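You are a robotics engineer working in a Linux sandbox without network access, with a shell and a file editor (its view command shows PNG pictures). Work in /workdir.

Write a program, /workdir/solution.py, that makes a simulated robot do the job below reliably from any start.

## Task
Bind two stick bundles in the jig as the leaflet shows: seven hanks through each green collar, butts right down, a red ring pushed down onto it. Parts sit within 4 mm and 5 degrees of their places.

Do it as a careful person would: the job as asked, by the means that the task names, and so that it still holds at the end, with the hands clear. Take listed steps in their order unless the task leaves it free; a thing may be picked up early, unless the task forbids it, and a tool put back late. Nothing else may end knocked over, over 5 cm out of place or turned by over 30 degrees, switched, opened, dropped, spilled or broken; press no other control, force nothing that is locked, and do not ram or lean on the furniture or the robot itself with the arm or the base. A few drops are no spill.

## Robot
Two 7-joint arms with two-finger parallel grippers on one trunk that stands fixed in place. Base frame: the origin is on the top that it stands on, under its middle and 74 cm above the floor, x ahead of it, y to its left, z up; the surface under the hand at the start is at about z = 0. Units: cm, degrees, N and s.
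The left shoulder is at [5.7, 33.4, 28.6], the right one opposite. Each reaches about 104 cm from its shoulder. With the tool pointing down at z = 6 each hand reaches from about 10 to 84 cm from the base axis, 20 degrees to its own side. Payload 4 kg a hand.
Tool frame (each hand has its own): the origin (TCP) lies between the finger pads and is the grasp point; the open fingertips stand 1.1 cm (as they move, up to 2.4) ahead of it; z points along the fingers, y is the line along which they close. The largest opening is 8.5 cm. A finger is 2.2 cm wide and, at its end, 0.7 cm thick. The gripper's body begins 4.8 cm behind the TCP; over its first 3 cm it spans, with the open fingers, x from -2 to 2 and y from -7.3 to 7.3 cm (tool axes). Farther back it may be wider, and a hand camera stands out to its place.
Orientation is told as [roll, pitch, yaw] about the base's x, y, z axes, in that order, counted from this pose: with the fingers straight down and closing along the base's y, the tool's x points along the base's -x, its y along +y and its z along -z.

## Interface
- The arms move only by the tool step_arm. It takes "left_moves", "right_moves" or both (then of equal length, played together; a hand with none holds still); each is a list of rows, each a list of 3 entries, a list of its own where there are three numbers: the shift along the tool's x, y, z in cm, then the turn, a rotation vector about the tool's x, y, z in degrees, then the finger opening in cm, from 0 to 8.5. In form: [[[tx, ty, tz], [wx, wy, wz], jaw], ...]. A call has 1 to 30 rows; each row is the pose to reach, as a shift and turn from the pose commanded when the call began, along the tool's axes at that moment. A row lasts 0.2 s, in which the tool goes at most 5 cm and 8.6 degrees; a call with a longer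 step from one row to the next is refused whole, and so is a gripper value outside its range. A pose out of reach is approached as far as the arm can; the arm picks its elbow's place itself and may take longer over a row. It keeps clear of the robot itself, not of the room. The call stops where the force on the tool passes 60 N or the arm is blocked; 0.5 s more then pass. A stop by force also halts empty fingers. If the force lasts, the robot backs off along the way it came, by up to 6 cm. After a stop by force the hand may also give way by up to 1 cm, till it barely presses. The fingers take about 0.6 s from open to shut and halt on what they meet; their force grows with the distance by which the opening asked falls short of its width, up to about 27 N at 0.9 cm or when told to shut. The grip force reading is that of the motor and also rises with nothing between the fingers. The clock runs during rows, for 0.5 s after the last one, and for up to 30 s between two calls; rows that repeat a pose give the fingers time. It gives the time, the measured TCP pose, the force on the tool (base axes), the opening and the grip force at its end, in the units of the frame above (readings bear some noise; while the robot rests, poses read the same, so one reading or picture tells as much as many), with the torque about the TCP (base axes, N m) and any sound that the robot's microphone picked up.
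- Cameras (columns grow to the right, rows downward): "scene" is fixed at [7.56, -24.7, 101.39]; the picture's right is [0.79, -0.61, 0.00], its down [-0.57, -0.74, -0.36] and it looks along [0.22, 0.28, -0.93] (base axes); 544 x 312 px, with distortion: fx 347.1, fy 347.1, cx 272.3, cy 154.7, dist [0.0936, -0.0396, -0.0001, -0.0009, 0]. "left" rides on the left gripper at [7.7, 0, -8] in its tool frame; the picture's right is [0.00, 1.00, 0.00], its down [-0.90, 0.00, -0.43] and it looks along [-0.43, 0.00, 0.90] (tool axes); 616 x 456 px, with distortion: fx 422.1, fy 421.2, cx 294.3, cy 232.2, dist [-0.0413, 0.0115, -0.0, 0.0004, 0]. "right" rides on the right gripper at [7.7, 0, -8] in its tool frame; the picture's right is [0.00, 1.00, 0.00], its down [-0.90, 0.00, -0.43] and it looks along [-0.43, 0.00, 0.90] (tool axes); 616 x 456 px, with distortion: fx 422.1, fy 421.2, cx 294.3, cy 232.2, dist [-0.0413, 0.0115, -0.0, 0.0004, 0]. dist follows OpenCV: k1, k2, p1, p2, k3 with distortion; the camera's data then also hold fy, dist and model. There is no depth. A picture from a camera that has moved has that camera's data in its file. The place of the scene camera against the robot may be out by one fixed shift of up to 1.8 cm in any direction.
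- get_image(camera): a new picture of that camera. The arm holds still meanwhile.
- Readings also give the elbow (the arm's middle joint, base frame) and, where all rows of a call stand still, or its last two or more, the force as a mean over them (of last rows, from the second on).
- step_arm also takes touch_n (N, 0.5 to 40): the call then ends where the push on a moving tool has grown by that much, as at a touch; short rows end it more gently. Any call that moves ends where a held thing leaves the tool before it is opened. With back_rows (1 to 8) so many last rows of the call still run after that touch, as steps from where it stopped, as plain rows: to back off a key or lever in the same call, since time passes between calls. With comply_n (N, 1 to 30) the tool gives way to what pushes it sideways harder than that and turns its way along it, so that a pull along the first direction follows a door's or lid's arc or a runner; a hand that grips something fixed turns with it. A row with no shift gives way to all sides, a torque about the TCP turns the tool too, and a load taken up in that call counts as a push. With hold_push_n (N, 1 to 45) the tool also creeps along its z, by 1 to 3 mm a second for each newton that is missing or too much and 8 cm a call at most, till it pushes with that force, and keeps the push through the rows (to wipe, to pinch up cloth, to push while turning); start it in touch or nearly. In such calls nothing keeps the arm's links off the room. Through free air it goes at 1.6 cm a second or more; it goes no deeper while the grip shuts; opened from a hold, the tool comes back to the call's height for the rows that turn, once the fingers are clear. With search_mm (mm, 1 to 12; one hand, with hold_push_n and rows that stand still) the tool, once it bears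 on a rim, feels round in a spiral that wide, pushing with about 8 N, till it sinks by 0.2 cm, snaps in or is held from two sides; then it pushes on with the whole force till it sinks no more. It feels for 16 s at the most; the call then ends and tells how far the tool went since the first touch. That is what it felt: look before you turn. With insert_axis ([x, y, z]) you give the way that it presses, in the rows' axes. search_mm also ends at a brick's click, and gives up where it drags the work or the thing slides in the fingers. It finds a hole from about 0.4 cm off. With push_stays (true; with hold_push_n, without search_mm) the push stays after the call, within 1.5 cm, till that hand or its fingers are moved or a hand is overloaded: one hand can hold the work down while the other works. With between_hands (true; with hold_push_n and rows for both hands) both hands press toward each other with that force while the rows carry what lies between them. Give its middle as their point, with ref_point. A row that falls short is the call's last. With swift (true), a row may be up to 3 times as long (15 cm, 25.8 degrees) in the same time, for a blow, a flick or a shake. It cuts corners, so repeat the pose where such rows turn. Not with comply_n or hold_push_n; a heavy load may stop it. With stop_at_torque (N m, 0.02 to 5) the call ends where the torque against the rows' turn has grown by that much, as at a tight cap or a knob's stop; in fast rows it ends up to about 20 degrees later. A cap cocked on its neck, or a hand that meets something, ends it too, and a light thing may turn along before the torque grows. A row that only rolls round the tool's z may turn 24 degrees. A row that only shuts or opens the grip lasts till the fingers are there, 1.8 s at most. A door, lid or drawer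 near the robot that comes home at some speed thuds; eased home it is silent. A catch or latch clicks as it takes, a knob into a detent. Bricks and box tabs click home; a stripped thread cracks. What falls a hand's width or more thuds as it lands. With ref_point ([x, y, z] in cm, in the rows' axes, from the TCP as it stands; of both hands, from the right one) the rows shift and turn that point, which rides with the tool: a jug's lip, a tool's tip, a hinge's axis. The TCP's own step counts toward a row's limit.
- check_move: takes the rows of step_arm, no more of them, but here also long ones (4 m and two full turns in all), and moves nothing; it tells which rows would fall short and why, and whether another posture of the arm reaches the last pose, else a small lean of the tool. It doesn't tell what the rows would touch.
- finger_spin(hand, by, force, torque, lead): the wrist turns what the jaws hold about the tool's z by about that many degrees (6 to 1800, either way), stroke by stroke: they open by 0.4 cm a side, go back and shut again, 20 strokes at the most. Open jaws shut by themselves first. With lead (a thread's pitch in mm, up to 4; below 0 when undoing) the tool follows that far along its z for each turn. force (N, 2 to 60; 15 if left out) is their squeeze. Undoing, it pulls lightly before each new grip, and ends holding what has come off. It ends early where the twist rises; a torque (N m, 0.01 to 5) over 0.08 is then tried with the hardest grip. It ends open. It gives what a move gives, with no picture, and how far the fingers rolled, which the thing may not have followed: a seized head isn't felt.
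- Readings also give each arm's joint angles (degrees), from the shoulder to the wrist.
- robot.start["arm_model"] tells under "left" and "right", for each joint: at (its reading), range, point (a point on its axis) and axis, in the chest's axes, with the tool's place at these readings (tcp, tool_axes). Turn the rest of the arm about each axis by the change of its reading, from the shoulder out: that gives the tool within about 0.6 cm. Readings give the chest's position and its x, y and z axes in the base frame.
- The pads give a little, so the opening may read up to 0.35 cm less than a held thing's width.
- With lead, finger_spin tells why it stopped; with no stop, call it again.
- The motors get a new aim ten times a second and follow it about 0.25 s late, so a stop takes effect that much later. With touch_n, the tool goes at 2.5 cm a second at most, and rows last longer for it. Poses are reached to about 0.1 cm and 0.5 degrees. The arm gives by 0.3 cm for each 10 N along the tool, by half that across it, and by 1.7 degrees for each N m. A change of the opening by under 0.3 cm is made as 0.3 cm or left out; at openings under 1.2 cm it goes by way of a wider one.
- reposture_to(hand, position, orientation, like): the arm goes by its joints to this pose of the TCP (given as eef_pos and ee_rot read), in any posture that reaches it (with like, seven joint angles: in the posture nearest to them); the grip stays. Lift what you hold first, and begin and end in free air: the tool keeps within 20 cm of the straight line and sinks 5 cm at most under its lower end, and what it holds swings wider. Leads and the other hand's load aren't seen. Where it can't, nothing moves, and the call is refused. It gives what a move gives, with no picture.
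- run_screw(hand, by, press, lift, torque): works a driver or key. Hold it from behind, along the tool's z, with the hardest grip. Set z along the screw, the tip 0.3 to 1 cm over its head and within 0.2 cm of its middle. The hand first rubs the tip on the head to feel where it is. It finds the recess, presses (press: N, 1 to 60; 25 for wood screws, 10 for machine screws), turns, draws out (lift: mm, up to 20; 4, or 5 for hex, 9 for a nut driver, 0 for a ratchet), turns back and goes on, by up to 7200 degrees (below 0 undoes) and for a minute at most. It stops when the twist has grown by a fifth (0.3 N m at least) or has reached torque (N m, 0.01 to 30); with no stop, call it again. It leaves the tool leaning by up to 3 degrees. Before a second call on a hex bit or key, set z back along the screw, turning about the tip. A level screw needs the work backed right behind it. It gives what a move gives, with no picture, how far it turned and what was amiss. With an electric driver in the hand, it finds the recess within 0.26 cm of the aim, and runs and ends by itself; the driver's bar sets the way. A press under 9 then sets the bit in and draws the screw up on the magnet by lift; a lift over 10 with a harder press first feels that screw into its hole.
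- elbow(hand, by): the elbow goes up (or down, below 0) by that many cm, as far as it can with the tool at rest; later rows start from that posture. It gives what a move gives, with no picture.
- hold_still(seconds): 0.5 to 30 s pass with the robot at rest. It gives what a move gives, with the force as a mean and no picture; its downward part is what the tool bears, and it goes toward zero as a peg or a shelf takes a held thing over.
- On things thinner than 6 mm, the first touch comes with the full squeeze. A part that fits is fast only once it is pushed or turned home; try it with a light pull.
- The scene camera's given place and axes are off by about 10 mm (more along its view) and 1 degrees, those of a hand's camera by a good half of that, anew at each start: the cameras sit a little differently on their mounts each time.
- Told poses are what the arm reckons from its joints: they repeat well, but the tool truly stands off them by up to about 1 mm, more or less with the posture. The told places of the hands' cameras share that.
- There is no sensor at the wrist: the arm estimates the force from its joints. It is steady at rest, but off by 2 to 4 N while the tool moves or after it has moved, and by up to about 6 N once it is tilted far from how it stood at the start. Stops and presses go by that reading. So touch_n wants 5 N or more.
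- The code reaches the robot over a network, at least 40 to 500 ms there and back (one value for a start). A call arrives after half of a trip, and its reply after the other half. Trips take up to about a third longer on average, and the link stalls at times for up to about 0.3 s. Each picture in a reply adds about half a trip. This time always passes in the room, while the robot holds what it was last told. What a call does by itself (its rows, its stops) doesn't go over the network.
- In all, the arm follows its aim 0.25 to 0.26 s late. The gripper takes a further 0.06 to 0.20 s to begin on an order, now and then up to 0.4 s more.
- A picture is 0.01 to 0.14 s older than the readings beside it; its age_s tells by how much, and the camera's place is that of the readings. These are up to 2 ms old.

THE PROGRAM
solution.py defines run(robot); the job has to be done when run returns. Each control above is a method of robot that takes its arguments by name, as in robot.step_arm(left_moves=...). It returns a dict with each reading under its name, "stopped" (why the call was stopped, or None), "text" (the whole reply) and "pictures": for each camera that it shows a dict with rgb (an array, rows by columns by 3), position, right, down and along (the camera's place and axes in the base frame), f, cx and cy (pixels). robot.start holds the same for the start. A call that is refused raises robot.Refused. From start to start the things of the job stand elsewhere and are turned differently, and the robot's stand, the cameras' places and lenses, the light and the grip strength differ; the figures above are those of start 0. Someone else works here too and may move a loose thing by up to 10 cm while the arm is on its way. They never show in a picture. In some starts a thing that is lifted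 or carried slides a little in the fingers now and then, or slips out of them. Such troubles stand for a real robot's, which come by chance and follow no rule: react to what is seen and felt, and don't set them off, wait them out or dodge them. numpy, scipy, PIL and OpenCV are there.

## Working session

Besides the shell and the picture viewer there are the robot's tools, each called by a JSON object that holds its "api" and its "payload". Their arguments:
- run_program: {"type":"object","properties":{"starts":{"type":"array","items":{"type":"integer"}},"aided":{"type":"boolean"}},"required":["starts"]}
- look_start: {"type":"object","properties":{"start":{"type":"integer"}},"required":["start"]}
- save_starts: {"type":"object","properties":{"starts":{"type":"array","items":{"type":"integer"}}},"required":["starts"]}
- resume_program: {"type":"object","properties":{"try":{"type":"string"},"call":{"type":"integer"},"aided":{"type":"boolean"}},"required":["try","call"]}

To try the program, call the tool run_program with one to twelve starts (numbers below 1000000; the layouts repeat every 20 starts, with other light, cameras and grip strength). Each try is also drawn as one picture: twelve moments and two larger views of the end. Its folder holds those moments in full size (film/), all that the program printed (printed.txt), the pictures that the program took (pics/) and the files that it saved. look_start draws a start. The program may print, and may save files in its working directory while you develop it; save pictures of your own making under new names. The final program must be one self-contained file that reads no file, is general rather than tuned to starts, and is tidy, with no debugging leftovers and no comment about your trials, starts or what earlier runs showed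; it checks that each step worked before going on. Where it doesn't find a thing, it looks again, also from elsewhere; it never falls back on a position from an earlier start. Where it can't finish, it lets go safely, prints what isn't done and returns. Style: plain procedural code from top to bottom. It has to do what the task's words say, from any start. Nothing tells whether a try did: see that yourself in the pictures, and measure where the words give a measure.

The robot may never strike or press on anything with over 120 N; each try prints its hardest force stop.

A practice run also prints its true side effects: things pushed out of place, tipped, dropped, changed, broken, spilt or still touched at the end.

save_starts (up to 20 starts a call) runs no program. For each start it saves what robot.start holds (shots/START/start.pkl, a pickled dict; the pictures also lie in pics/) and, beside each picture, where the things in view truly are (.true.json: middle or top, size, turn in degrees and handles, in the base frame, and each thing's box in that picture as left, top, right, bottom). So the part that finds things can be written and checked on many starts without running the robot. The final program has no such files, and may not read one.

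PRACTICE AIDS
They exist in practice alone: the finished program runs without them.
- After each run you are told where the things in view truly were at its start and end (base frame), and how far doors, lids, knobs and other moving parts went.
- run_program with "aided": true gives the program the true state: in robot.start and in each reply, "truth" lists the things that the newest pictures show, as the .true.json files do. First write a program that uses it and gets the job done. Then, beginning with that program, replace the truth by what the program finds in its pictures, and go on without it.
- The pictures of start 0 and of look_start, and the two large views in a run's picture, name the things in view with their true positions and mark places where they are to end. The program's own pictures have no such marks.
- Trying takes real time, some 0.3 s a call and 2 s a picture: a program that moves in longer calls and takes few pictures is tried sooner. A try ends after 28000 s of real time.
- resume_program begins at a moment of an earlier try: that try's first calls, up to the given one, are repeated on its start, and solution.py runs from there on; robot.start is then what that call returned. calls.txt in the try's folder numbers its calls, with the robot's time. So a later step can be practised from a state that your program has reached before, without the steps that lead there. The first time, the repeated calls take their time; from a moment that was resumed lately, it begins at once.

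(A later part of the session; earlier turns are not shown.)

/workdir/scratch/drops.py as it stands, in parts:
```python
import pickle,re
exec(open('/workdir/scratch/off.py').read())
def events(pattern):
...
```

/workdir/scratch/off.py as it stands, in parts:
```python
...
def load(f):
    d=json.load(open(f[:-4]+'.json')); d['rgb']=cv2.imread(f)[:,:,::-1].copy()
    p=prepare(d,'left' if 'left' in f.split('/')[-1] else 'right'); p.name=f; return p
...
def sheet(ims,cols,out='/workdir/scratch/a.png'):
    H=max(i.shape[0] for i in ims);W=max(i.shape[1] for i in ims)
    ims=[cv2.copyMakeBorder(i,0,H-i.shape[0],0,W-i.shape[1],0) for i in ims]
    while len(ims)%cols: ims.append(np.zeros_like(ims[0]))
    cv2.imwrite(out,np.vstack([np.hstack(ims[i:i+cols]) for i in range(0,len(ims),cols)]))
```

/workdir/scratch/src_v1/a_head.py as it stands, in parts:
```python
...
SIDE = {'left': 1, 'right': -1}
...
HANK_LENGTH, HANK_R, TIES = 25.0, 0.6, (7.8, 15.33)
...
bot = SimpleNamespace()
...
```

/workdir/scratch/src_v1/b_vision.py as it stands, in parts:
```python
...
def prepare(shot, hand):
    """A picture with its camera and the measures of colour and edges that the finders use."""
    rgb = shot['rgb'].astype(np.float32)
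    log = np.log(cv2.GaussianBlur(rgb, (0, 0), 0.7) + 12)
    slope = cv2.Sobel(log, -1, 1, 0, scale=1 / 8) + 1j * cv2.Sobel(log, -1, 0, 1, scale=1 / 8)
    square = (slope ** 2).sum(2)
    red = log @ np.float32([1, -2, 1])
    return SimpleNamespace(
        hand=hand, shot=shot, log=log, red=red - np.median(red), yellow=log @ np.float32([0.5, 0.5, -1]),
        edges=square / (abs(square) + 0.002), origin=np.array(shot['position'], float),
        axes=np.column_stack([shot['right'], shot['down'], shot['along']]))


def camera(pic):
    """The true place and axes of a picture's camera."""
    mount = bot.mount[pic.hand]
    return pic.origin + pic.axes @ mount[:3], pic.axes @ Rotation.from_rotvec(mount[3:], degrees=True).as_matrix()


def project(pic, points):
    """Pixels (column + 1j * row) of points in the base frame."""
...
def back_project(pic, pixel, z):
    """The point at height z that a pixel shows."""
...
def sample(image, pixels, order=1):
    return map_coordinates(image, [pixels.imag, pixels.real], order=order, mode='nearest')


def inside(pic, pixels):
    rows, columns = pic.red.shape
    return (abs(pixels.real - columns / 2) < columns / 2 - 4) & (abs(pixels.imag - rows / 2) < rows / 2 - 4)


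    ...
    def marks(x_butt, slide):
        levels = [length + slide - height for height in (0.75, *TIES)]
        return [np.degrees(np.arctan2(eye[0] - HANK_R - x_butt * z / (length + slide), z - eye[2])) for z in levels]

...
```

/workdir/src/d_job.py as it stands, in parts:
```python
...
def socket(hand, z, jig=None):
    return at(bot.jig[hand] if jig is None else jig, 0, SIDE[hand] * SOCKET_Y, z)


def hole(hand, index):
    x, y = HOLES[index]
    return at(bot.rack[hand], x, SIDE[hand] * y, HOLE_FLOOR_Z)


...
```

{"api": "run_program", "payload": {"starts": [100,108,105]}}

```text
start 100: the program ran to its end; ended at 387 s after 191 calls; force stops 0; side effects: none; picture: runs/015_start100/film.png
truly, at the start (base frame, cm): palm stick hank middle [37.6, 24.5, 13.3], turned -90.0 degrees; palm stick hank middle [37.6, 19.5, 13.3], turned -90.0 degrees; palm stick hank middle [37.6, 14.5, 13.3], turned -90.0 degrees; palm stick hank middle [37.6, 9.5, 13.3], turned -90.0 degrees; palm stick hank middle [32.6, 22.0, 13.3], turned -90.0 degrees; palm stick hank middle [32.6, 17.0, 13.3], turned -90.0 degrees; palm stick hank middle [32.6, 12.0, 13.3], turned -90.0 degrees; green raffia collar middle [12.1, -1.6, 1.4], turned 6.0 degrees; red raffia ring middle [22.7, 25.0, 0.8], turned -13.0 degrees; palm stick hank middle [37.6, -27.5, 13.3], turned -90.0 degrees; palm stick hank middle [37.6, -32.5, 13.3], turned -90.0 degrees; palm stick hank middle [37.6, -37.5, 13.3], turned -90.0 degrees; palm stick hank middle [37.6, -42.5, 13.3], turned -90.0 degrees; palm stick hank middle [32.6, -30.0, 13.3], turned -90.0 degrees; palm stick hank middle [32.6, -35.0, 13.3], turned -90.0 degrees; palm stick hank middle [32.6, -40.0, 13.3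], turned -90.0 degrees
truly, at the end (base frame, cm): palm stick hank middle [37.6, 24.5, 13.3], turned -90.0 degrees; palm stick hank middle [37.6, 19.5, 13.3], turned -90.0 degrees; palm stick hank middle [37.6, 14.5, 13.3], turned -90.0 degrees; palm stick hank middle [29.5, -2.0, 13.7], turned -90.0 degrees; palm stick hank middle [32.6, 22.0, 13.3], turned -90.0 degrees; palm stick hank middle [32.6, 17.0, 13.3], turned -90.0 degrees; palm stick hank middle [32.6, 12.0, 13.3], turned -90.0 degrees; green raffia collar middle [29.5, -2.0, 4.8], turned -38.0 degrees; red raffia ring middle [22.7, 25.0, 0.8], turned -13.0 degrees; palm stick hank middle [29.5, -16.0, 13.7], turned -90.0 degrees; palm stick hank middle [30.7, -16.7, 13.7], turned -90.0 degrees; palm stick hank middle [29.5, -14.7, 13.7], turned -90.0 degrees; palm stick hank middle [28.3, -15.2, 13.7], turned -82.0 degrees; palm stick hank middle [30.7, -15.3, 13.7], turned -90.0 degrees; palm stick hank middle [31.8, -34.4, 13.3], turned -90.0 degrees; palm stick hank middle [29.4, -17.3, 13.7], turned -90.0 degrees
Not done: the rack is empty

start 108: the program ran to its end; ended at 1101 s after 477 calls; force stops 0; side effects: none; picture: runs/015_start108/film.png
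truly, at the start (base frame, cm): palm stick hank middle [42.6, 24.5, 13.3], turned -90.0 degrees; palm stick hank middle [42.6, 19.5, 13.3], turned -90.0 degrees; palm stick hank middle [42.6, 14.5, 13.3], turned -90.0 degrees; palm stick hank middle [42.6, 9.5, 13.3], turned -90.0 degrees; palm stick hank middle [37.6, 22.0, 13.3], turned -90.0 degrees; palm stick hank middle [37.6, 17.0, 13.3], turned -90.0 degrees; palm stick hank middle [37.6, 12.0, 13.3], turned -90.0 degrees; green raffia collar middle [18.3, -6.0, 1.4], turned -144.0 degrees; red raffia ring middle [28.1, 18.2, 0.8], turned -38.0 degrees; palm stick hank middle [42.6, -27.5, 13.3], turned -90.0 degrees; palm stick hank middle [42.6, -32.5, 13.3], turned -90.0 degrees; palm stick hank middle [42.6, -37.5, 13.3], turned -90.0 degrees; palm stick hank middle [42.6, -42.5, 13.3], turned -90.0 degrees; palm stick hank middle [37.6, -30.0, 13.3], turned -90.0 degrees; palm stick hank middle [37.6, -35.0, 13.3], turned -90.0 degrees; palm stick hank middle [37.6, -40.0, 13.3], turned -90.0 degrees
truly, at the end (base frame, cm): palm stick hank middle [33.4, -1.3, 13.7], turned -90.0 degrees; palm stick hank middle [34.5, -0.6, 13.7], turned -90.0 degrees; palm stick hank middle [35.7, -1.3, 13.7], turned -90.0 degrees; palm stick hank middle [34.5, -2.0, 13.7], turned -90.0 degrees; palm stick hank middle [33.3, -2.7, 13.7], turned -90.0 degrees; palm stick hank middle [34.5, -3.4, 13.7], turned -90.0 degrees; palm stick hank middle [35.7, -2.7, 13.7], turned -90.0 degrees; green raffia collar middle [34.5, -2.1, 4.8], turned -145.0 degrees; red raffia ring middle [34.5, -1.9, 7.0], turned 13.0 degrees; palm stick hank middle [34.5, -16.0, 13.7], turned -90.0 degrees; palm stick hank middle [35.6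, -16.6, 13.7], turned -90.0 degrees; palm stick hank middle [34.5, -17.4, 13.7], turned -90.0 degrees; palm stick hank middle [35.7, -15.3, 13.7], turned -90.0 degrees; palm stick hank middle [34.5, -14.6, 13.7], turned -91.0 degrees; palm stick hank middle [33.3, -15.3, 13.7], turned -90.0 degrees; green raffia collar middle [34.5, -16.0, 4.8], turned 0.0 degrees
done

start 105: the program ran to its end; ended at 982 s after 486 calls; force stops 0; side effects: none; picture: runs/015_start105/film.png
truly, at the start (base frame, cm): palm stick hank middle [37.6, 34.5, 13.3], turned -90.0 degrees; palm stick hank middle [37.6, 29.5, 13.3], turned -90.0 degrees; palm stick hank middle [37.6, 24.5, 13.3], turned -90.0 degrees; palm stick hank middle [37.6, 19.5, 13.3], turned -90.0 degrees; palm stick hank middle [32.6, 32.0, 13.3], turned -90.0 degrees; palm stick hank middle [32.6, 27.0, 13.3], turned -90.0 degrees; palm stick hank middle [32.6, 22.0, 13.3], turned -90.0 degrees; green raffia collar middle [17.8, 16.8, 1.4], turned -32.0 degrees; red raffia ring middle [18.1, 27.1, 0.8], turned -165.0 degrees; palm stick hank middle [37.6, -17.5, 13.3], turned -90.0 degrees; palm stick hank middle [37.6, -22.5, 13.3], turned -90.0 degrees; palm stick hank middle [37.6, -27.5, 13.3], turned -90.0 degrees; palm stick hank middle [37.6, -32.5, 13.3], turned -90.0 degrees; palm stick hank middle [32.6, -20.0, 13.3], turned -90.0 degrees; palm stick hank middle [32.6, -25.0, 13.3], turned -90.0 degrees; palm stick hank middle [32.6, -30.0, 13.3], turned -90.0 degrees
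truly, at the end (base frame, cm): palm stick hank middle [28.3, 8.7, 13.7], turned -89.0 degrees; palm stick hank middle [29.5, 9.2, 13.7], turned -89.0 degrees; palm stick hank middle [30.6, 8.6, 13.7], turned -89.0 degrees; palm stick hank middle [29.5, 7.9, 13.7], turned -90.0 degrees; palm stick hank middle [28.3, 7.3, 13.7], turned -90.0 degrees; palm stick hank middle [30.7, 7.3, 13.7], turned -90.0 degrees; green raffia collar middle [29.5, 8.0, 4.8], turned -30.0 degrees; red raffia ring middle [29.5, 7.9, 7.0], turned 1.0 degrees; palm stick hank middle [29.5, -6.0, 13.7], turned -90.0 degrees; palm stick hank middle [30.7, -6.7, 13.7], turned -90.0 degrees; palm stick hank middle [28.3, -6.6, 13.7], turned -90.0 degrees; palm stick hank middle [30.7, -5.3, 13.7], turned -90.0 degrees; palm stick hank middle [29.5, -4.8, 13.7], turned -90.0 degrees; palm stick hank middle [28.3, -5.3, 13.7], turned -90.0 degrees; green raffia collar middle [29.5, -6.0, 4.8], turned 135.0 degrees; red raffia ring middle [29.5, -5.9, 7.0], turned -108.0 degrees
done
```

```bash
cd /workdir; for s in 100 108 105; do echo == $s; grep -E 'MISHAP|thread|ring' runs/015_start$s/log.txt | grep -v held | cut -c1-150 | tail -32; done; grep -m2 check runs/015_start108/log.txt | cut -c1-600; grep -B6 -m1 MISHAP runs/015_start100/log.txt | cut -c1-250
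```

```text
== 100
 102.1 MISHAP seat_collar right 102.1 the part slipped out of the fingers
 309.7 MISHAP add_hank right 309.7 the part slipped out of the fingers
 387.1 MISHAP add_hank right 387.1 the rack is empty
 387.1 MISHAP add_hank right 387.1 the rack is empty
 387.1 MISHAP add_hank right 387.1 the rack is empty
 387.1 MISHAP add_hank right 387.1 the rack is empty
== 108
 646.0 thread 15 0.4 (0, 0) True [ 0.06 -0.01 -2.96] [1.1, 0.7, -1.6]
 661.8 thread 15 0.4 (0, 0) True [ 0.03 -0.01 -2.95] [0.0, 1.5, 0.0]
 675.6 thread 0 0 (0, 0) True [-0.    0.   -2.98] [-0.7, 1.0, 0.3]
 691.5 thread 15 0.4 (0, 0) True [-0.01 -0.02 -2.97] [-0.2, 1.2, -1.0]
 707.1 thread 15 0.4 (0, 0) True [-0.09  0.08 -2.98] [0.0, 1.5, -0.8]
 720.7 thread 0 0 (0, 0) True [-0.02  0.03 -3.01] [0.1, 1.0, -0.2]
 736.8 thread 15 0.4 (0, 0) True [-0.04  0.06 -3.02] [-0.1, 1.9, -1.1]
 752.9 thread 15 0.4 (0, 0) True [-0.03 -0.05 -3.02] [-0.7, 0.4, -1.0]
 766.3 thread 0 0 (0, 0) True [-0.02 -0.02 -2.99] [0.0, 1.6, -1.0]
 782.4 thread 15 0.4 (0, 0) True [ 0.01  0.01 -3.09] [-0.1, 1.5, 0.3]
 798.0 thread 15 0.4 (0, 0) True [-0.02  0.   -3.06] [-0.6, 0.9, -0.5]
 805.3 ring down [-0.06  0.02  7.19] True [-0.2, 1.8, -1.2]
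 809.2 ring down [ 0.02 -0.04  6.32] False [1.5, 1.1, 0.2]
 812.8 ring [-0.06  0.01 -0.01] [-0.05 -0.04  1.  ] 0.55
       # state 365 fit_ring ('right',)
 858.9 set ring [-0.    0.01  0.04] True
 894.4 thread 15 0.4 (0, 0) True [ 0.05  0.01 -2.98] [1.3, 2.4, -0.3]
 908.5 thread 0 0 (0, 0) True [ 0.02 -0.03 -3.03] [0.2, 2.0, -1.0]
 924.7 thread 15 0.4 (0, 0) True [ 0.   -0.01 -3.  ] [0.1, 1.1, -0.5]
 940.5 thread 15 0.4 (0, 0) True [ 0.01 -0.03 -2.96] [0.5, 3.5, 0.7]
 955.0 thread 0 0 (0, 0) True [-0.02  0.05 -3.02] [0.6, 2.5, 0.7]
 971.2 thread 15 0.4 (0, 0) True [ 0.03 -0.04 -3.  ] [1.0, 3.1, -1.3]
 986.7 thread 15 0.4 (0, 0) True [-0.03 -0.01 -3.  ] [0.4, 2.3, 0.7]
1000.5 thread 0 0 (0, 0) True [-0.04  0.01 -3.03] [0.7, 2.2, -0.7]
1016.2 thread 15 0.4 (0, 0) True [-0.04 -0.   -2.95] [-0.3, 1.7, 0.7]
1032.3 thread 15 0.4 (0, 0) True [ 0.01  0.02 -3.02] [0.7, 1.1, -0.4]
1046.1 thread 0 0 (0, 0) True [-0.04 -0.02 -3.03] [0.7, 2.0, 0.2]
1062.0 thread 15 0.4 (0, 0) True [-0.01 -0.03 -2.97] [0.1, 2.4, -0.3]
1077.6 thread 15 0.4 (0, 0) True [ 0.03  0.04 -3.01] [0.9, 1.5, 0.6]
1084.9 ring down [0.08 0.02 7.14] True [0.7, 1.4, -0.1]
1088.8 ring down [-0.05  0.04  6.26] False [0.0, 1.9, 0.6]
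1091.7 ring [0.01 0.02 0.13] [-0.04  0.04  1.  ] 0.55
== 105
 580.6 thread 15 0.4 (0, 0) True [-0.01 -0.01 -3.07] [-2.5, 1.1, -1.2]
 594.9 thread 15 0.4 (0, 0) True [ 0.04 -0.01 -3.01] [-2.1, 0.9, -0.6]
 606.8 thread 0 0 (0, 0) True [-0.03 -0.01 -2.99] [-3.2, -1.6, -0.9]
 620.8 thread 15 0.4 (0, 0) True [ 0.02  0.   -3.02] [-3.3, -0.4, -1.0]
 634.6 thread 15 0.4 (0, 0) True [ 0.03 -0.04 -3.06] [-4.5, -0.7, -1.0]
 646.5 thread 0 0 (0, 0) True [ 0.04 -0.   -3.02] [-3.4, -0.2, -1.8]
 660.3 thread 15 0.4 (0, 0) True [ 0.04  0.08 -2.96] [-3.1, 0.1, -2.1]
 674.2 thread 15 0.4 (0, 0) True [ 0.03  0.07 -3.05] [-2.3, 0.4, -2.1]
 686.2 thread 0 0 (0, 0) True [ 0.02  0.04 -3.06] [-2.7, -1.1, 0.0]
 700.5 thread 15 0.4 (0, 0) True [ 0.06  0.04 -3.  ] [-1.9, 0.7, -1.8]
 714.9 thread 15 0.4 (0, 0) True [ 0.1   0.   -2.92] [-3.1, -0.5, -1.8]
 721.9 ring down [-0.05  0.01  7.16] True [-1.9, 1.4, -1.8]
 725.5 ring down [-0.02  0.    6.22] False [-3.3, 1.6, -1.0]
 727.8 ring [ 0.05 -0.08  0.26] [-0.03 -0.05  1.  ] 0.53
       # state 373 fit_ring ('right',)
 769.1 set ring [0.02 0.01 0.08] True
 801.6 thread 15 0.4 (0, 0) True [ 0.01 -0.06 -3.  ] [-1.8, -0.2, 0.0]
 813.9 thread 0 0 (0, 0) True [ 0.02  0.   -2.96] [-1.0, -0.8, 0.1]
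 828.8 thread 15 0.4 (0, 0) True [-0.29 -0.09 -3.03] [-1.4, -0.8, 0.3]
 843.1 thread 15 0.4 (0, 0) True [-0.    0.02 -3.01] [-1.3, 0.9, -1.3]
 854.9 thread 0 0 (0, 0) True [-0.04 -0.01 -3.07] [-0.7, 0.1, 1.6]
 868.7 thread 15 0.4 (0, 0) True [-0.02  0.08 -2.97] [-1.8, -0.8, 0.0]
 882.6 thread 15 0.4 (0, 0) True [-0.04  0.04 -3.02] [-2.2, -1.6, -1.7]
 894.9 thread 0 0 (0, 0) True [-0.1   0.06 -2.97] [-1.6, 0.5, -0.7]
 909.1 thread 15 0.4 (0, 0) True [-0.01  0.05 -2.96] [-2.5, 0.3, 0.7]
 922.9 thread 15 0.4 (0, 0) True [-0.04  0.   -3.01] [-3.6, -1.3, 1.0]
 934.9 thread 0 0 (0, 0) True [-0.01 -0.01 -3.05] [-1.7, -1.2, -0.3]
 949.1 thread 15 0.4 (0, 0) True [ 0.    0.07 -2.97] [-0.8, -2.4, -0.2]
 963.0 thread 15 0.4 (0, 0) True [ 0.03  0.01 -3.01] [-1.2, -0.1, 1.5]
 970.0 ring down [-0.04  0.14  7.21] True [-0.4, 0.0, 1.2]
 973.8 ring down [-0.04  0.1   6.3 ] False [-2.7, 0.2, 0.0]
 976.2 ring [0.06 0.04 0.2 ] [-0.02  0.03  1.  ] 0.56
  85.2 check {'stopped': None, 'text': 'every row is in reach', 'every row is in reach': ''}
  99.5 check {'stopped': None, 'text': 'every row is in reach', 'every row is in reach': ''}
       #49 step right t93.3 [7.64, -11.34, 7.11] [0.3, -30.2, 179.9] F[0.4, 0.0, 0.9] w7.0 q[ -82  -59 -101  136  -59   88   28] e[ 0  3 49]  
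       #50 step right t95.8 [7.65, -11.29, 3.62] [0.2, -30.1, 179.9] F[1.1, -1.0, 1.1] w7.0 q[ -85  -65 -106  137  -65   86   32] e[ 1  5 46]  
       #51 step right t97.6 [7.66, -11.29, 3.63] [0.2, -30.1, 179.9] F[1.0, -0.8, 1.5] w4.76 q[ -85  -65 -106  137  -65   86   32] e[ 1  5 46]  
  97.6 way right [ 29.44 -16.02   3.4 ] 4 17.4 [ 29.44 -15.42   7.07 -90.   -30.     0.  ] 2.37 [ 2.34  7.53  3.02 17.    6.71  3.34 22.27 29.17]
  97.6 check {'stopped': None, 'text': 'every row is in reach', 'every row is in reach': ''}
       #53 step right t102.1 [22.7, -12.43, 34.0] [0.2, -30.3, -118.2] F[0.1, -1.1, -0.1] w0.0 q[ -86  -26 -117   88   -7  106   33] e[  3 -14  66] stopped in row 17 (right hand): the held thing left the tool; the commanded pose is now the measured o
 102.1 MISHAP seat_collar right 102.1 the part slipped out of the fingers
```

```bash
cd /workdir; cat > scratch/t.py <<'E'
import pickle
exec(open('scratch/off.py').read())
ev=pickle.load(open('scratch/ev014.pkl','rb'))
print(ev[0][1][0]['truth'][0])
for k,(run,ss) in enumerate(ev):
    st=pickle.loads(ss[0]['state'])
    out=[]
    for s in ss:
        for t in s['truth'] or []:
            if 'hank' in t['name'] and (abs(t.get('tilt',0))>5):
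                key=tuple(np.round(t['centre'],0))
                if key not in [o[0] for o in out]: out.append((key,t))
    print(k,run[-3:],ss[0]['camera'][0],np.round(st['jig']['left'][:2]),[(list(np.round(t['centre'],1)),t.get('tilt')) for _,t in out][-3:] .__repr__().replace('np.float64','').replace('(','').replace(')',''))
E
python3 scratch/t.py | cut -c1-420
```

```text
{'name': 'palm stick hank', 'centre': [42.6, 34.5, 13.3], 'size': [1.2, 1.2, 25.0], 'yaw': -90.0, 'tilt': 3, 'foot_top_z': [0.8, 25.8]}
0 110 l [34.  1.] [[26.2, -6.0, 0.6], 90]
1 110 r [34.  1.] [[26.3, -5.9, 0.6], 90, [13.4, -10.6, 0.6], 90]
2 110 r [34.  1.] [[26.9, -5.8, 0.6], 90, [13.4, -10.7, 0.6], 90, [19.2, -12.4, 0.6], 90]
3 110 r [34.  1.] [[26.6, -18.8, 0.6], 90, [13.3, -10.8, 0.6], 90, [19.2, -12.4, 0.6], 90]
4 110 l [34.  1.] [[26.6, -18.8, 0.6], 90, [13.3, -10.8, 0.6], 90, [19.2, -12.4, 0.6], 90]
5 110 l [34.  1.] [[26.6, -18.8, 0.6], 90, [13.3, -10.8, 0.6], 90, [19.2, -12.4, 0.6], 90]
6 110 l [34.  1.] [[26.6, -18.8, 0.6], 90, [13.3, -10.8, 0.6], 90, [19.2, -12.4, 0.6], 90]
7 111 r [34.  1.] []
8 111 r [34.  1.] [[22.8, -12.8, 0.6], 90]
9 111 r [34.  1.] [[22.8, -12.8, 0.6], 90]
10 111 l [34.  1.] [[28.1, -2.5, 1.6], 85, [19.8, -16.7, 0.6], 90]
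11 111 l [34.  1.] [[25.9, 16.5, 0.6], 90, [28.1, -2.5, 1.6], 85, [19.8, -16.7, 0.6], 90]
12 112 l [29. -4.] [[7.2, 8.9, 0.6], 90]
13 112 r [29. -4.] [[7.2, 8.9, 0.6], 90, [33.0, -22.6, 15.1], 20]
14 112 r [29. -4.] [[7.2, 8.9, 0.6], 90, [32.8, -22.1, 15.1], 21]
15 112 l [29. -4.] [[7.2, 8.9, 0.6], 90, [32.7, -22.1, 15.1], 21]
16 112 l [29. -4.] [[28.9, 2.0, 10.6], 34, [7.2, 8.9, 0.6], 90, [32.7, -22.1, 15.1], 21]
17 112 l [29. -4.] [[7.7, 6.7, 0.6], 90, [30.8, 11.2, 0.6], 90, [32.7, -22.1, 15.1], 21]
18 113 l [34. -9.] [[36.9, -12.2, 1.8], 90]
19 113 r [34. -9.] [[36.9, -12.2, 1.8], 90]
20 113 r [34. -9.] [[36.9, -12.2, 1.8], 90]
21 113 r [34. -9.] [[36.9, -12.2, 1.8], 90, [17.4, -12.9, 0.6], 90, [16.3, -21.7, 0.6], 90]
22 113 r [34. -9.] [[17.9, -12.4, 0.6], 90, [16.1, -22.1, 0.6], 90, [24.2, -18.8, 1.7], 90]
23 113 l [34. -9.] [[18.0, -12.3, 0.6], 90, [16.1, -22.1, 0.6], 90, [22.9, -18.5, 1.7], 90]
24 113 l [34. -9.] [[18.0, -12.3, 0.6], 90, [16.1, -22.1, 0.6], 90, [22.9, -18.6, 1.7], 90]
25 114 r [34.  1.] [[19.1, -10.9, 0.6], 90]
26 114 r [34.  1.] [[18.1, -12.7, 0.6], 90, [30.5, -18.8, 1.2], 87]
27 114 r [34.  1.] [[17.6, -13.9, 0.6], 90, [30.6, -18.8, 1.2], 87, [19.2, -10.1, 1.3], 94]
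28 114 l [34.  1.] [[17.6, -13.9, 0.6], 90, [30.6, -19.1, 1.2], 87, [19.2, -10.2, 1.3], 94]
29 114 l [34.  1.] [[17.3, -14.5, 0.6], 90, [30.8, -19.3, 1.3], 87, [18.8, -11.5, 1.4], 94]
30 114 l [34.  1.] [[17.3, -14.5, 0.6], 90, [31.5, -20.5, 1.2], 87, [18.8, -11.5, 1.4], 95]
31 115 r [35. -9.] [[35.3, -5.9, 1.8], 90]
32 115 r [35. -9.] [[35.3, -5.9, 1.8], 90]
33 115 r [35. -9.] [[35.3, -5.9, 1.8], 90]
34 115 l [35. -9.] [[32.9, -3.0, 9.4], 45, [35.3, -6.2, 1.8], 90, [16.5, -16.8, 0.6], 90]
35 115 l [35. -9.] [[16.2, -11.1, 0.6], 90, [35.2, -6.2, 1.8], 90, [15.8, -17.0, 0.6], 90]
36 115 l [35. -9.] [[15.7, -11.3, 0.6], 90, [35.0, -6.6, 1.8], 90, [15.6, -17.0, 0.6], 90]
37 115 l [35. -9.] [[15.7, -11.3, 0.6], 90, [35.0, -6.6, 1.8], 90, [15.6, -17.0, 0.6], 90]
```

```bash
cd /workdir; cat > scratch/t.py <<'E'
import pickle
exec(open('scratch/off.py').read())
ev=pickle.load(open('scratch/ev014.pkl','rb'))
ims=[]
for k,j in ((3,0),(16,0),(22,3),(34,2)):
    run,ss=ev[k]; p=load(ss[j]['file']); ims.append(p.shot['rgb'][:,:,::-1])
sheet(ims,2)
E
python3 scratch/t.py
```

```text
(no output)
```

View /workdir/scratch/a.png

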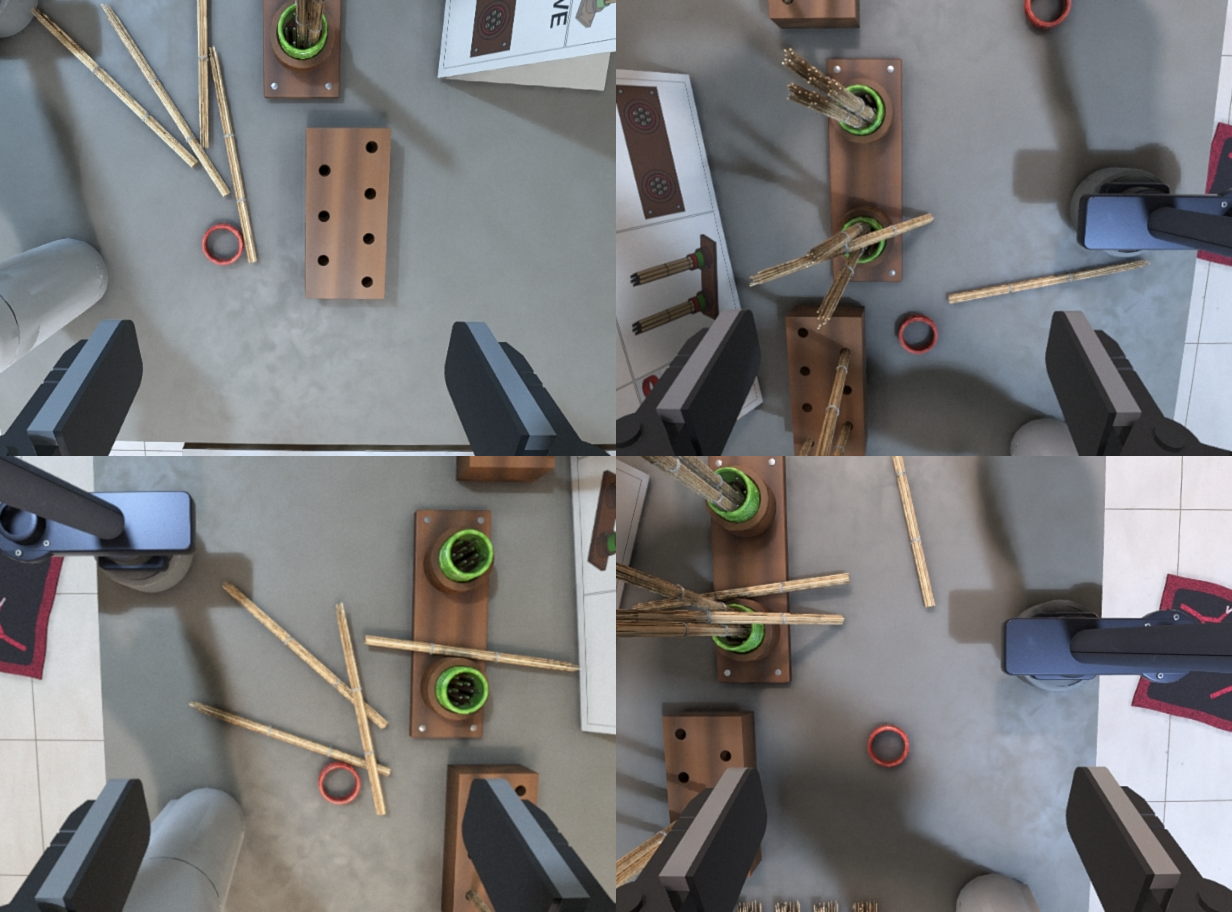

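```bash
cd /workdir; cat > src/ba_stray.py <<'E'


# ---------------------------------------------------------------- a hank that has fallen

def in_view(pic, pixels):
    """Whether pixels lie in the picture and not behind the open fingers in its lower corners."""
    rows, columns = pic.red.shape
    return inside(pic, pixels) & ((pixels.imag < 0.64 * rows) | (abs(pixels.real - pic.shot['cx']) < 0.2 * columns))


def straw_cloud(pics, spot, standing):
    """Points round the spot that show as thin straw from every side, away from the standing hanks."""
    grid = np.mgrid[-36:36:0.5, -36:36:0.5].reshape(2, -1).T + spot[:2]
    cloud = []
    for z in np.arange(HANK_R, 30, 0.6):
        points = np.column_stack([grid, np.full(len(grid), z)])
        points = points[np.all([np.linalg.norm(grid - foot[:2], axis=1) > radius + 0.05 * z for foot, radius in standing], 0)]
        votes = np.zeros((2, len(points)))
        for pic in pics:
            size = int(1.0 * pic.shot['f'] / max(pic.origin[2] - z, 12)) * 2 + 1
            thin = cv2.morphologyEx(pic.straw, cv2.MORPH_TOPHAT, np.ones((size, size), np.uint8))
            pixels = project(pic, points)
            shown, found = in_view(pic, pixels), sample(thin, pixels, 0) > 0.14
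            votes += [shown & found, shown & ~found]
            alive = votes[1] <= len(pics) // 5
            points, votes = points[alive], votes[:, alive]
        cloud.append(points[votes[0] >= 3 + votes[1]])
    return np.concatenate(cloud)


def strip(pics, point, direction, marks):
    """How far a strip as wide as a hank stands out from both its sides, per picture and mark along a line."""
    points, contrast = point + marks[:, None] * direction, []
    for pic in pics:
        across = np.cross(point - camera(pic)[0], direction)
        pixels = project(pic, points + np.multiply.outer([-0.3, 0, 0.3, -0.9, 0.9], across / np.linalg.norm(across))[:, None])
        values = sample(pic.straw, pixels)
        contrast.append(np.ma.array(values[:3].mean(0) - values[3:].max(0), mask=~in_view(pic, pixels[1])))
    return np.ma.array(contrast)


def straight_runs(cloud):
    """Lines (point, direction) through the longest straight runs of a cloud."""
    dice = np.random.default_rng(0)
    for _ in range(6):
        if len(cloud) < 20:
            return
        best = (0, None)
        for a, b in cloud[dice.integers(len(cloud), size=(500, 2))]:
            if 5 < np.linalg.norm(b - a) < HANK_LENGTH:
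                direction = (b - a) / np.linalg.norm(b - a)
                near = np.linalg.norm(np.cross(cloud - a, direction), axis=1) < 0.7
                best = max(best, (len(np.unique(((cloud[near] - a) @ direction).round())) + near.sum() / 100, near), key=lambda b: b[0])
        if best[0] < 9:
            return
        point = cloud[best[1]].mean(0)
        direction = np.linalg.svd(cloud[best[1]] - point, full_matrices=False)[2][0]
        yield point, direction
        cloud = cloud[np.linalg.norm(np.cross(cloud - point, direction), axis=1) > 1.6]


def fit_run(pics, point, direction):
    """Fits a hank's length of a line to the pictures. Returns its middle, direction and quality."""
    half = np.arange(-12, 12.1, 0.5)

    def quality(middle, way):
        return np.tanh(strip(pics, middle, way, half) / 0.15).clip(0).mean(0).filled(0).mean()

    for _ in range(2):
        point = max((point + t * direction for t in np.arange(-12, 12.1, 0.5)), key=lambda p: quality(p, direction))
        sideways = np.linalg.svd(direction[None])[2][1:]

        def line(v):
            way = direction + v[2:] @ sideways / 12
            return point + v[:2] @ sideways, way / np.linalg.norm(way)

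        fit = minimize(lambda v: -quality(*line(v)), np.zeros(4), method='Nelder-Mead',
                       options={'initial_simplex': 0.5 * np.eye(5, 4), 'xatol': 0.02})
        point, direction = line(fit.x)
    return point, direction, -fit.fun
E
python3 - <<'E'
s=open('/workdir/src/b_vision.py').read()
s=s.replace("""        edges=square""","""        straw=cv2.GaussianBlur(log @ np.float32([-0.75, 2.5, -1.5]), (0, 0), 1.0),
        edges=square""")
open('/workdir/src/b_vision.py','w').write(s)
E
sed -i 's/\[a-y\]_\*/[a-y]*_*/' scratch/off.py
cat > scratch/t.py <<'E'
import pickle,time
exec(open('scratch/off.py').read())
ev=pickle.load(open('scratch/ev014.pkl','rb'))
res={}
for k,(run,ss) in enumerate(ev):
    vars(bot).update(pickle.loads(ss[0]['state']))
    pics=[load(s['file']) for s in ss]; h=ss[0]['camera']
    standing=[(hole(s,i),1.2) for s in SIDE for i in bot.holes[s]]+[(socket(s,0),2.4 if bot.cells[s] else 0) for s in SIDE]
    spot=back_project(pics[0],(294,232),0)
    t0=time.time(); cloud=straw_cloud(pics,spot,standing); t1=time.time()
    runs=[fit_run(pics,*l) for l in straight_runs(cloud)]
    T=[(np.array(t['centre']),t['tilt']) for s in ss for t in s['truth'] if 'hank' in t['name']]
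    res[k]=runs
    def d(r):
        c,t=min(T,key=lambda t:np.linalg.norm(t[0]-r[0])); e=r[0]-c
        return f"q{r[2]:.2f} {np.round(r[0],0).astype(int)} t{np.degrees(np.arccos(abs(r[1][2]))):.0f} e{abs(e@r[1]):.1f}/{np.linalg.norm(np.cross(e,r[1])):.1f}"
    print(k,len(cloud),f'{t1-t0:.1f}s {time.time()-t1:.1f}s',' | '.join(d(r) for r in sorted(runs,key=lambda r:-r[2])[:4]))
pickle.dump(res,open('scratch/runs.pkl','wb'))
E
timeout 570 python3 scratch/t.py 2>&1 | cut -c1-170
```

```text
0 2253 0.7s 1.4s q0.93 [26 -6  1] t89 e0.5/0.1 | q0.52 [36 -8  4] t19 e0.3/10.5 | q0.52 [35  9  7] t20 e3.2/14.3 | q0.48 [35 -4  4] t15 e0.9/9.3
1 1747 0.7s 1.5s q0.92 [26 -6  1] t90 e0.3/0.1 | q0.90 [ 13 -11   1] t89 e0.2/0.1 | q0.90 [ 14 -11   1] t88 e0.6/0.1 | q0.62 [35 10  5] t22 e6.3/13.7
2 1392 0.8s 1.4s q0.94 [27 -6  1] t90 e0.2/0.1 | q0.90 [ 19 -12   1] t90 e0.0/0.1 | q0.90 [ 13 -11   1] t88 e0.2/0.2 | q0.90 [ 13 -11   1] t88 e0.3/0.1
3 1481 0.8s 1.5s q0.93 [ 13 -11   0] t86 e0.5/0.4 | q0.93 [ 13 -11   1] t87 e0.1/0.2 | q0.89 [ 27 -19   1] t89 e0.4/0.1 | q0.89 [ 19 -13   1] t89 e0.1/0.1
4 596 0.8s 1.2s q0.79 [23 -2  1] t87 e3.5/0.3 | q0.77 [42 25 14] t1 e0.6/0.2 | q0.60 [37 41 19] t42 e0.3/10.1 | q0.35 [41 25 24] t17 e9.7/4.4
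5 2010 0.7s 1.3s q0.94 [28 -6  1] t90 e0.3/0.1 | q0.91 [ 13 -11   1] t90 e0.1/0.1 | q0.90 [23 -4  1] t90 e0.8/0.1 | q0.90 [ 19 -12   1] t89 e0.1/0.1
6 1176 0.7s 1.4s q0.91 [26 13  1] t90 e0.4/0.1 | q0.91 [26 13  1] t90 e0.3/0.1 | q0.88 [23 -4  1] t89 e1.1/0.1 | q0.85 [42 25 15] t0 e1.6/0.2
7 1270 0.7s 1.3s q0.69 [ 42 -18  15] t1 e1.5/0.1 | q0.52 [35 -4  8] t7 e4.1/12.6 | q0.43 [32 -6 11] t12 e5.4/13.5 | q0.41 [34 -9  8] t26 e9.3/9.1
8 585 0.8s 0.8s q0.93 [ 23 -13   1] t89 e0.3/0.2 | q0.92 [ 23 -13   1] t89 e0.0/0.2 | q0.64 [ 42 -18  14] t1 e0.8/0.1 | q0.37 [30 -8 12] t29 e0.8/4.8
9 452 0.7s 0.6s q0.93 [ 23 -13   1] t89 e0.1/0.2 | q0.72 [ 42 -18  14] t1 e0.8/0.1 | q0.64 [ 42 -32  15] t1 e1.3/0.2
10 942 0.8s 1.3s q0.93 [28 -3  2] t86 e0.4/0.1 | q0.93 [28 -3  2] t85 e0.6/0.1 | q0.91 [ 20 -17   1] t89 e0.0/0.2 | q0.91 [ 20 -17   1] t90 e0.2/0.0
11 391 0.7s 0.4s q0.93 [26 17  1] t90 e0.2/0.2 | q0.93 [26 17  1] t90 e0.4/0.1
12 2159 0.8s 1.4s q0.91 [7 9 1] t89 e0.1/0.2 | q0.62 [ 28 -11  16] t16 e6.7/13.7 | q0.43 [30  6  1] t16 e9.0/14.3 | q0.27 [30 -5  5] t88 e18.8/9.5
13 1519 0.8s 1.3s q0.74 [ 33 -23  15] t19 e0.7/0.2 | q0.49 [29  2 -2] t13 e12.3/17.5 | q0.49 [ 29 -13   7] t3 e7.6/10.6 | q0.39 [ 26 -12   2] t21 e12.4/13.5
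14 235 0.7s 0.4s q0.86 [ 33 -22  16] t20 e0.6/0.3 | q0.67 [ 32 -30  14] t1 e1.1/0.1
15 1639 0.7s 1.2s q0.91 [8 9 1] t89 e0.4/0.1 | q0.74 [32 17 15] t1 e1.7/0.1 | q0.61 [30  1  7] t10 e5.2/11.3 | q0.48 [27  4 10] t4 e2.5/13.6
16 816 0.6s 0.7s q0.90 [7 9 1] t89 e0.2/0.2 | q0.90 [8 9 1] t89 e0.3/0.2 | q0.61 [29  2 11] t35 e0.1/0.5 | q0.43 [47  6  3] t17 e12.3/15.3
17 1057 0.6s 0.9s q0.84 [30 11  1] t90 e0.3/0.2 | q0.78 [8 7 0] t85 e0.2/0.2 | q0.58 [29  2 11] t35 e0.1/0.4 | q0.15 [ 28 -16   6] t85 e3.0/8.8
18 2290 0.8s 1.4s q0.90 [ 37 -12   2] t89 e0.2/0.1 | q0.90 [ 37 -12   2] t89 e0.3/0.2 | q0.56 [ 34 -14  14] t12 e12.8/2.6 | q0.54 [ 36 -18   2] t14 e0.3/5.6
19 2418 0.8s 1.3s q0.86 [ 37 -12   2] t90 e0.0/0.1 | q0.86 [ 37 -12   2] t90 e0.0/0.1 | q0.50 [ 35 -18   7] t14 e3.9/6.4 | q0.34 [35 -2  3] t13 e1.4/10.2
20 1950 0.8s 1.4s q0.90 [ 37 -12   2] t90 e0.3/0.4 | q0.86 [ 36 -12   3] t80 e0.5/1.1 | q0.77 [ 27 -24  12] t0 e0.7/0.1 | q0.59 [ 34 -14   9] t8 e6.6/3.9
21 3200 0.8s 1.3s q0.93 [ 17 -13   1] t89 e0.2/0.2 | q0.93 [ 16 -22   1] t89 e0.1/0.2 | q0.86 [ 37 -12   2] t90 e0.1/0.2 | q0.86 [ 37 -12   2] t90 e0.2/0.3
22 3205 0.6s 1.4s q0.84 [ 37 -12   2] t88 e0.1/0.2 | q0.84 [ 17 -22   1] t89 e0.5/0.1 | q0.83 [ 18 -12   1] t89 e0.0/0.0 | q0.82 [ 37 -12   3] t82 e0.4/1.1
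23 2673 0.7s 1.4s q0.94 [15  2  0] t89 e0.1/0.1 | q0.91 [ 37 -12   2] t84 e0.0/0.3 | q0.91 [ 37 -12   2] t83 e0.1/0.3 | q0.91 [ 37 -12   2] t84 e0.4/0.3
24 3391 0.7s 1.5s q0.94 [16  2  0] t90 e0.2/0.2 | q0.84 [ 36 -12   2] t90 e0.1/0.2 | q0.82 [ 16 -22   1] t90 e0.1/0.3 | q0.78 [ 25 -17   3] t87 e0.0/0.2
25 597 0.7s 1.2s q0.92 [ 19 -11   1] t89 e0.2/0.3 | q0.92 [ 20 -11   1] t90 e0.6/0.2 | q0.28 [50 -5 12] t21 e7.3/14.0 | q0.25 [36  1  5] t90 e6.7/8.7
26 1075 0.6s 1.3s q0.91 [ 18 -13   1] t90 e0.2/0.2 | q0.91 [ 18 -13   1] t90 e0.2/0.2 | q0.86 [ 31 -19   2] t87 e0.1/0.4 | q0.86 [ 31 -19   2] t87 e0.0/0.5
27 1580 0.6s 1.3s q0.90 [ 31 -19   1] t87 e0.2/0.4 | q0.90 [ 31 -19   1] t87 e0.0/0.3 | q0.86 [ 20 -11   2] t86 e0.7/0.2 | q0.86 [ 19 -11   2] t85 e0.5/0.2
28 1609 0.6s 1.3s q0.94 [28 -6  1] t89 e0.0/0.3 | q0.94 [ 30 -20   1] t86 e0.6/0.2 | q0.86 [ 19 -11   2] t86 e0.5/0.4 | q0.81 [ 17 -14   1] t89 e0.0/0.4
29 2653 0.7s 1.4s q0.94 [27 -6  1] t90 e0.1/0.4 | q0.92 [29 -6  1] t90 e0.2/0.4 | q0.92 [29 -6  1] t90 e0.0/0.4 | q0.85 [ 17 -15   1] t89 e0.3/0.4
30 3003 0.7s 1.4s q0.86 [23 -8  2] t89 e0.0/0.4 | q0.86 [23 -8  2] t90 e0.0/0.4 | q0.84 [ 17 -15   1] t90 e0.2/0.6 | q0.73 [28 -5  1] t89 e0.6/0.2
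31 1523 0.7s 1.4s q0.89 [35 -6  2] t90 e0.0/0.1 | q0.89 [35 -6  2] t89 e0.3/0.2 | q0.89 [35 -6  2] t89 e0.3/0.2 | q0.48 [ 36 -14  16] t24 e2.4/11.7
32 1647 0.6s 1.4s q0.89 [35 -6  2] t90 e0.0/0.2 | q0.89 [35 -6  2] t90 e0.0/0.2 | q0.89 [35 -6  2] t90 e0.2/0.1 | q0.38 [ 34 -15   3] t19 e1.9/8.6
33 1356 0.7s 1.6s q0.80 [31 -7  1] t77 e4.9/0.1 | q0.63 [ 33 -15   8] t12 e6.3/1.0 | q0.63 [ 35 -14   9] t12 e5.1/1.0 | q0.62 [ 41 -33  15] t3 e1.9/0.2
34 1180 0.6s 1.2s q0.94 [ 17 -17   1] t90 e0.0/0.2 | q0.94 [ 17 -17   1] t90 e0.2/0.2 | q0.82 [35 -7  2] t90 e0.1/0.5 | q0.82 [35 -7  2] t90 e0.3/0.5
35 1619 0.6s 1.3s q0.93 [ 16 -11   1] t89 e0.1/0.2 | q0.79 [35 -6  2] t89 e0.3/0.2 | q0.79 [35 -6  2] t89 e0.4/0.2 | q0.66 [33 -3 10] t44 e0.1/0.5
36 2006 0.6s 1.4s q0.89 [18 -9  1] t90 e0.4/0.1 | q0.80 [35 -7  2] t88 e0.1/0.5 | q0.80 [35 -7  2] t88 e0.0/0.4 | q0.78 [ 16 -11   1] t90 e0.1/0.1
37 1126 0.6s 1.4s q0.80 [37 22 14] t0 e1.2/0.1 | q0.46 [34 30 29] t27 e10.7/14.1 | q0.44 [36 35 16] t55 e6.6/11.1 | q0.37 [32 36 15] t56 e10.8/10.1
```

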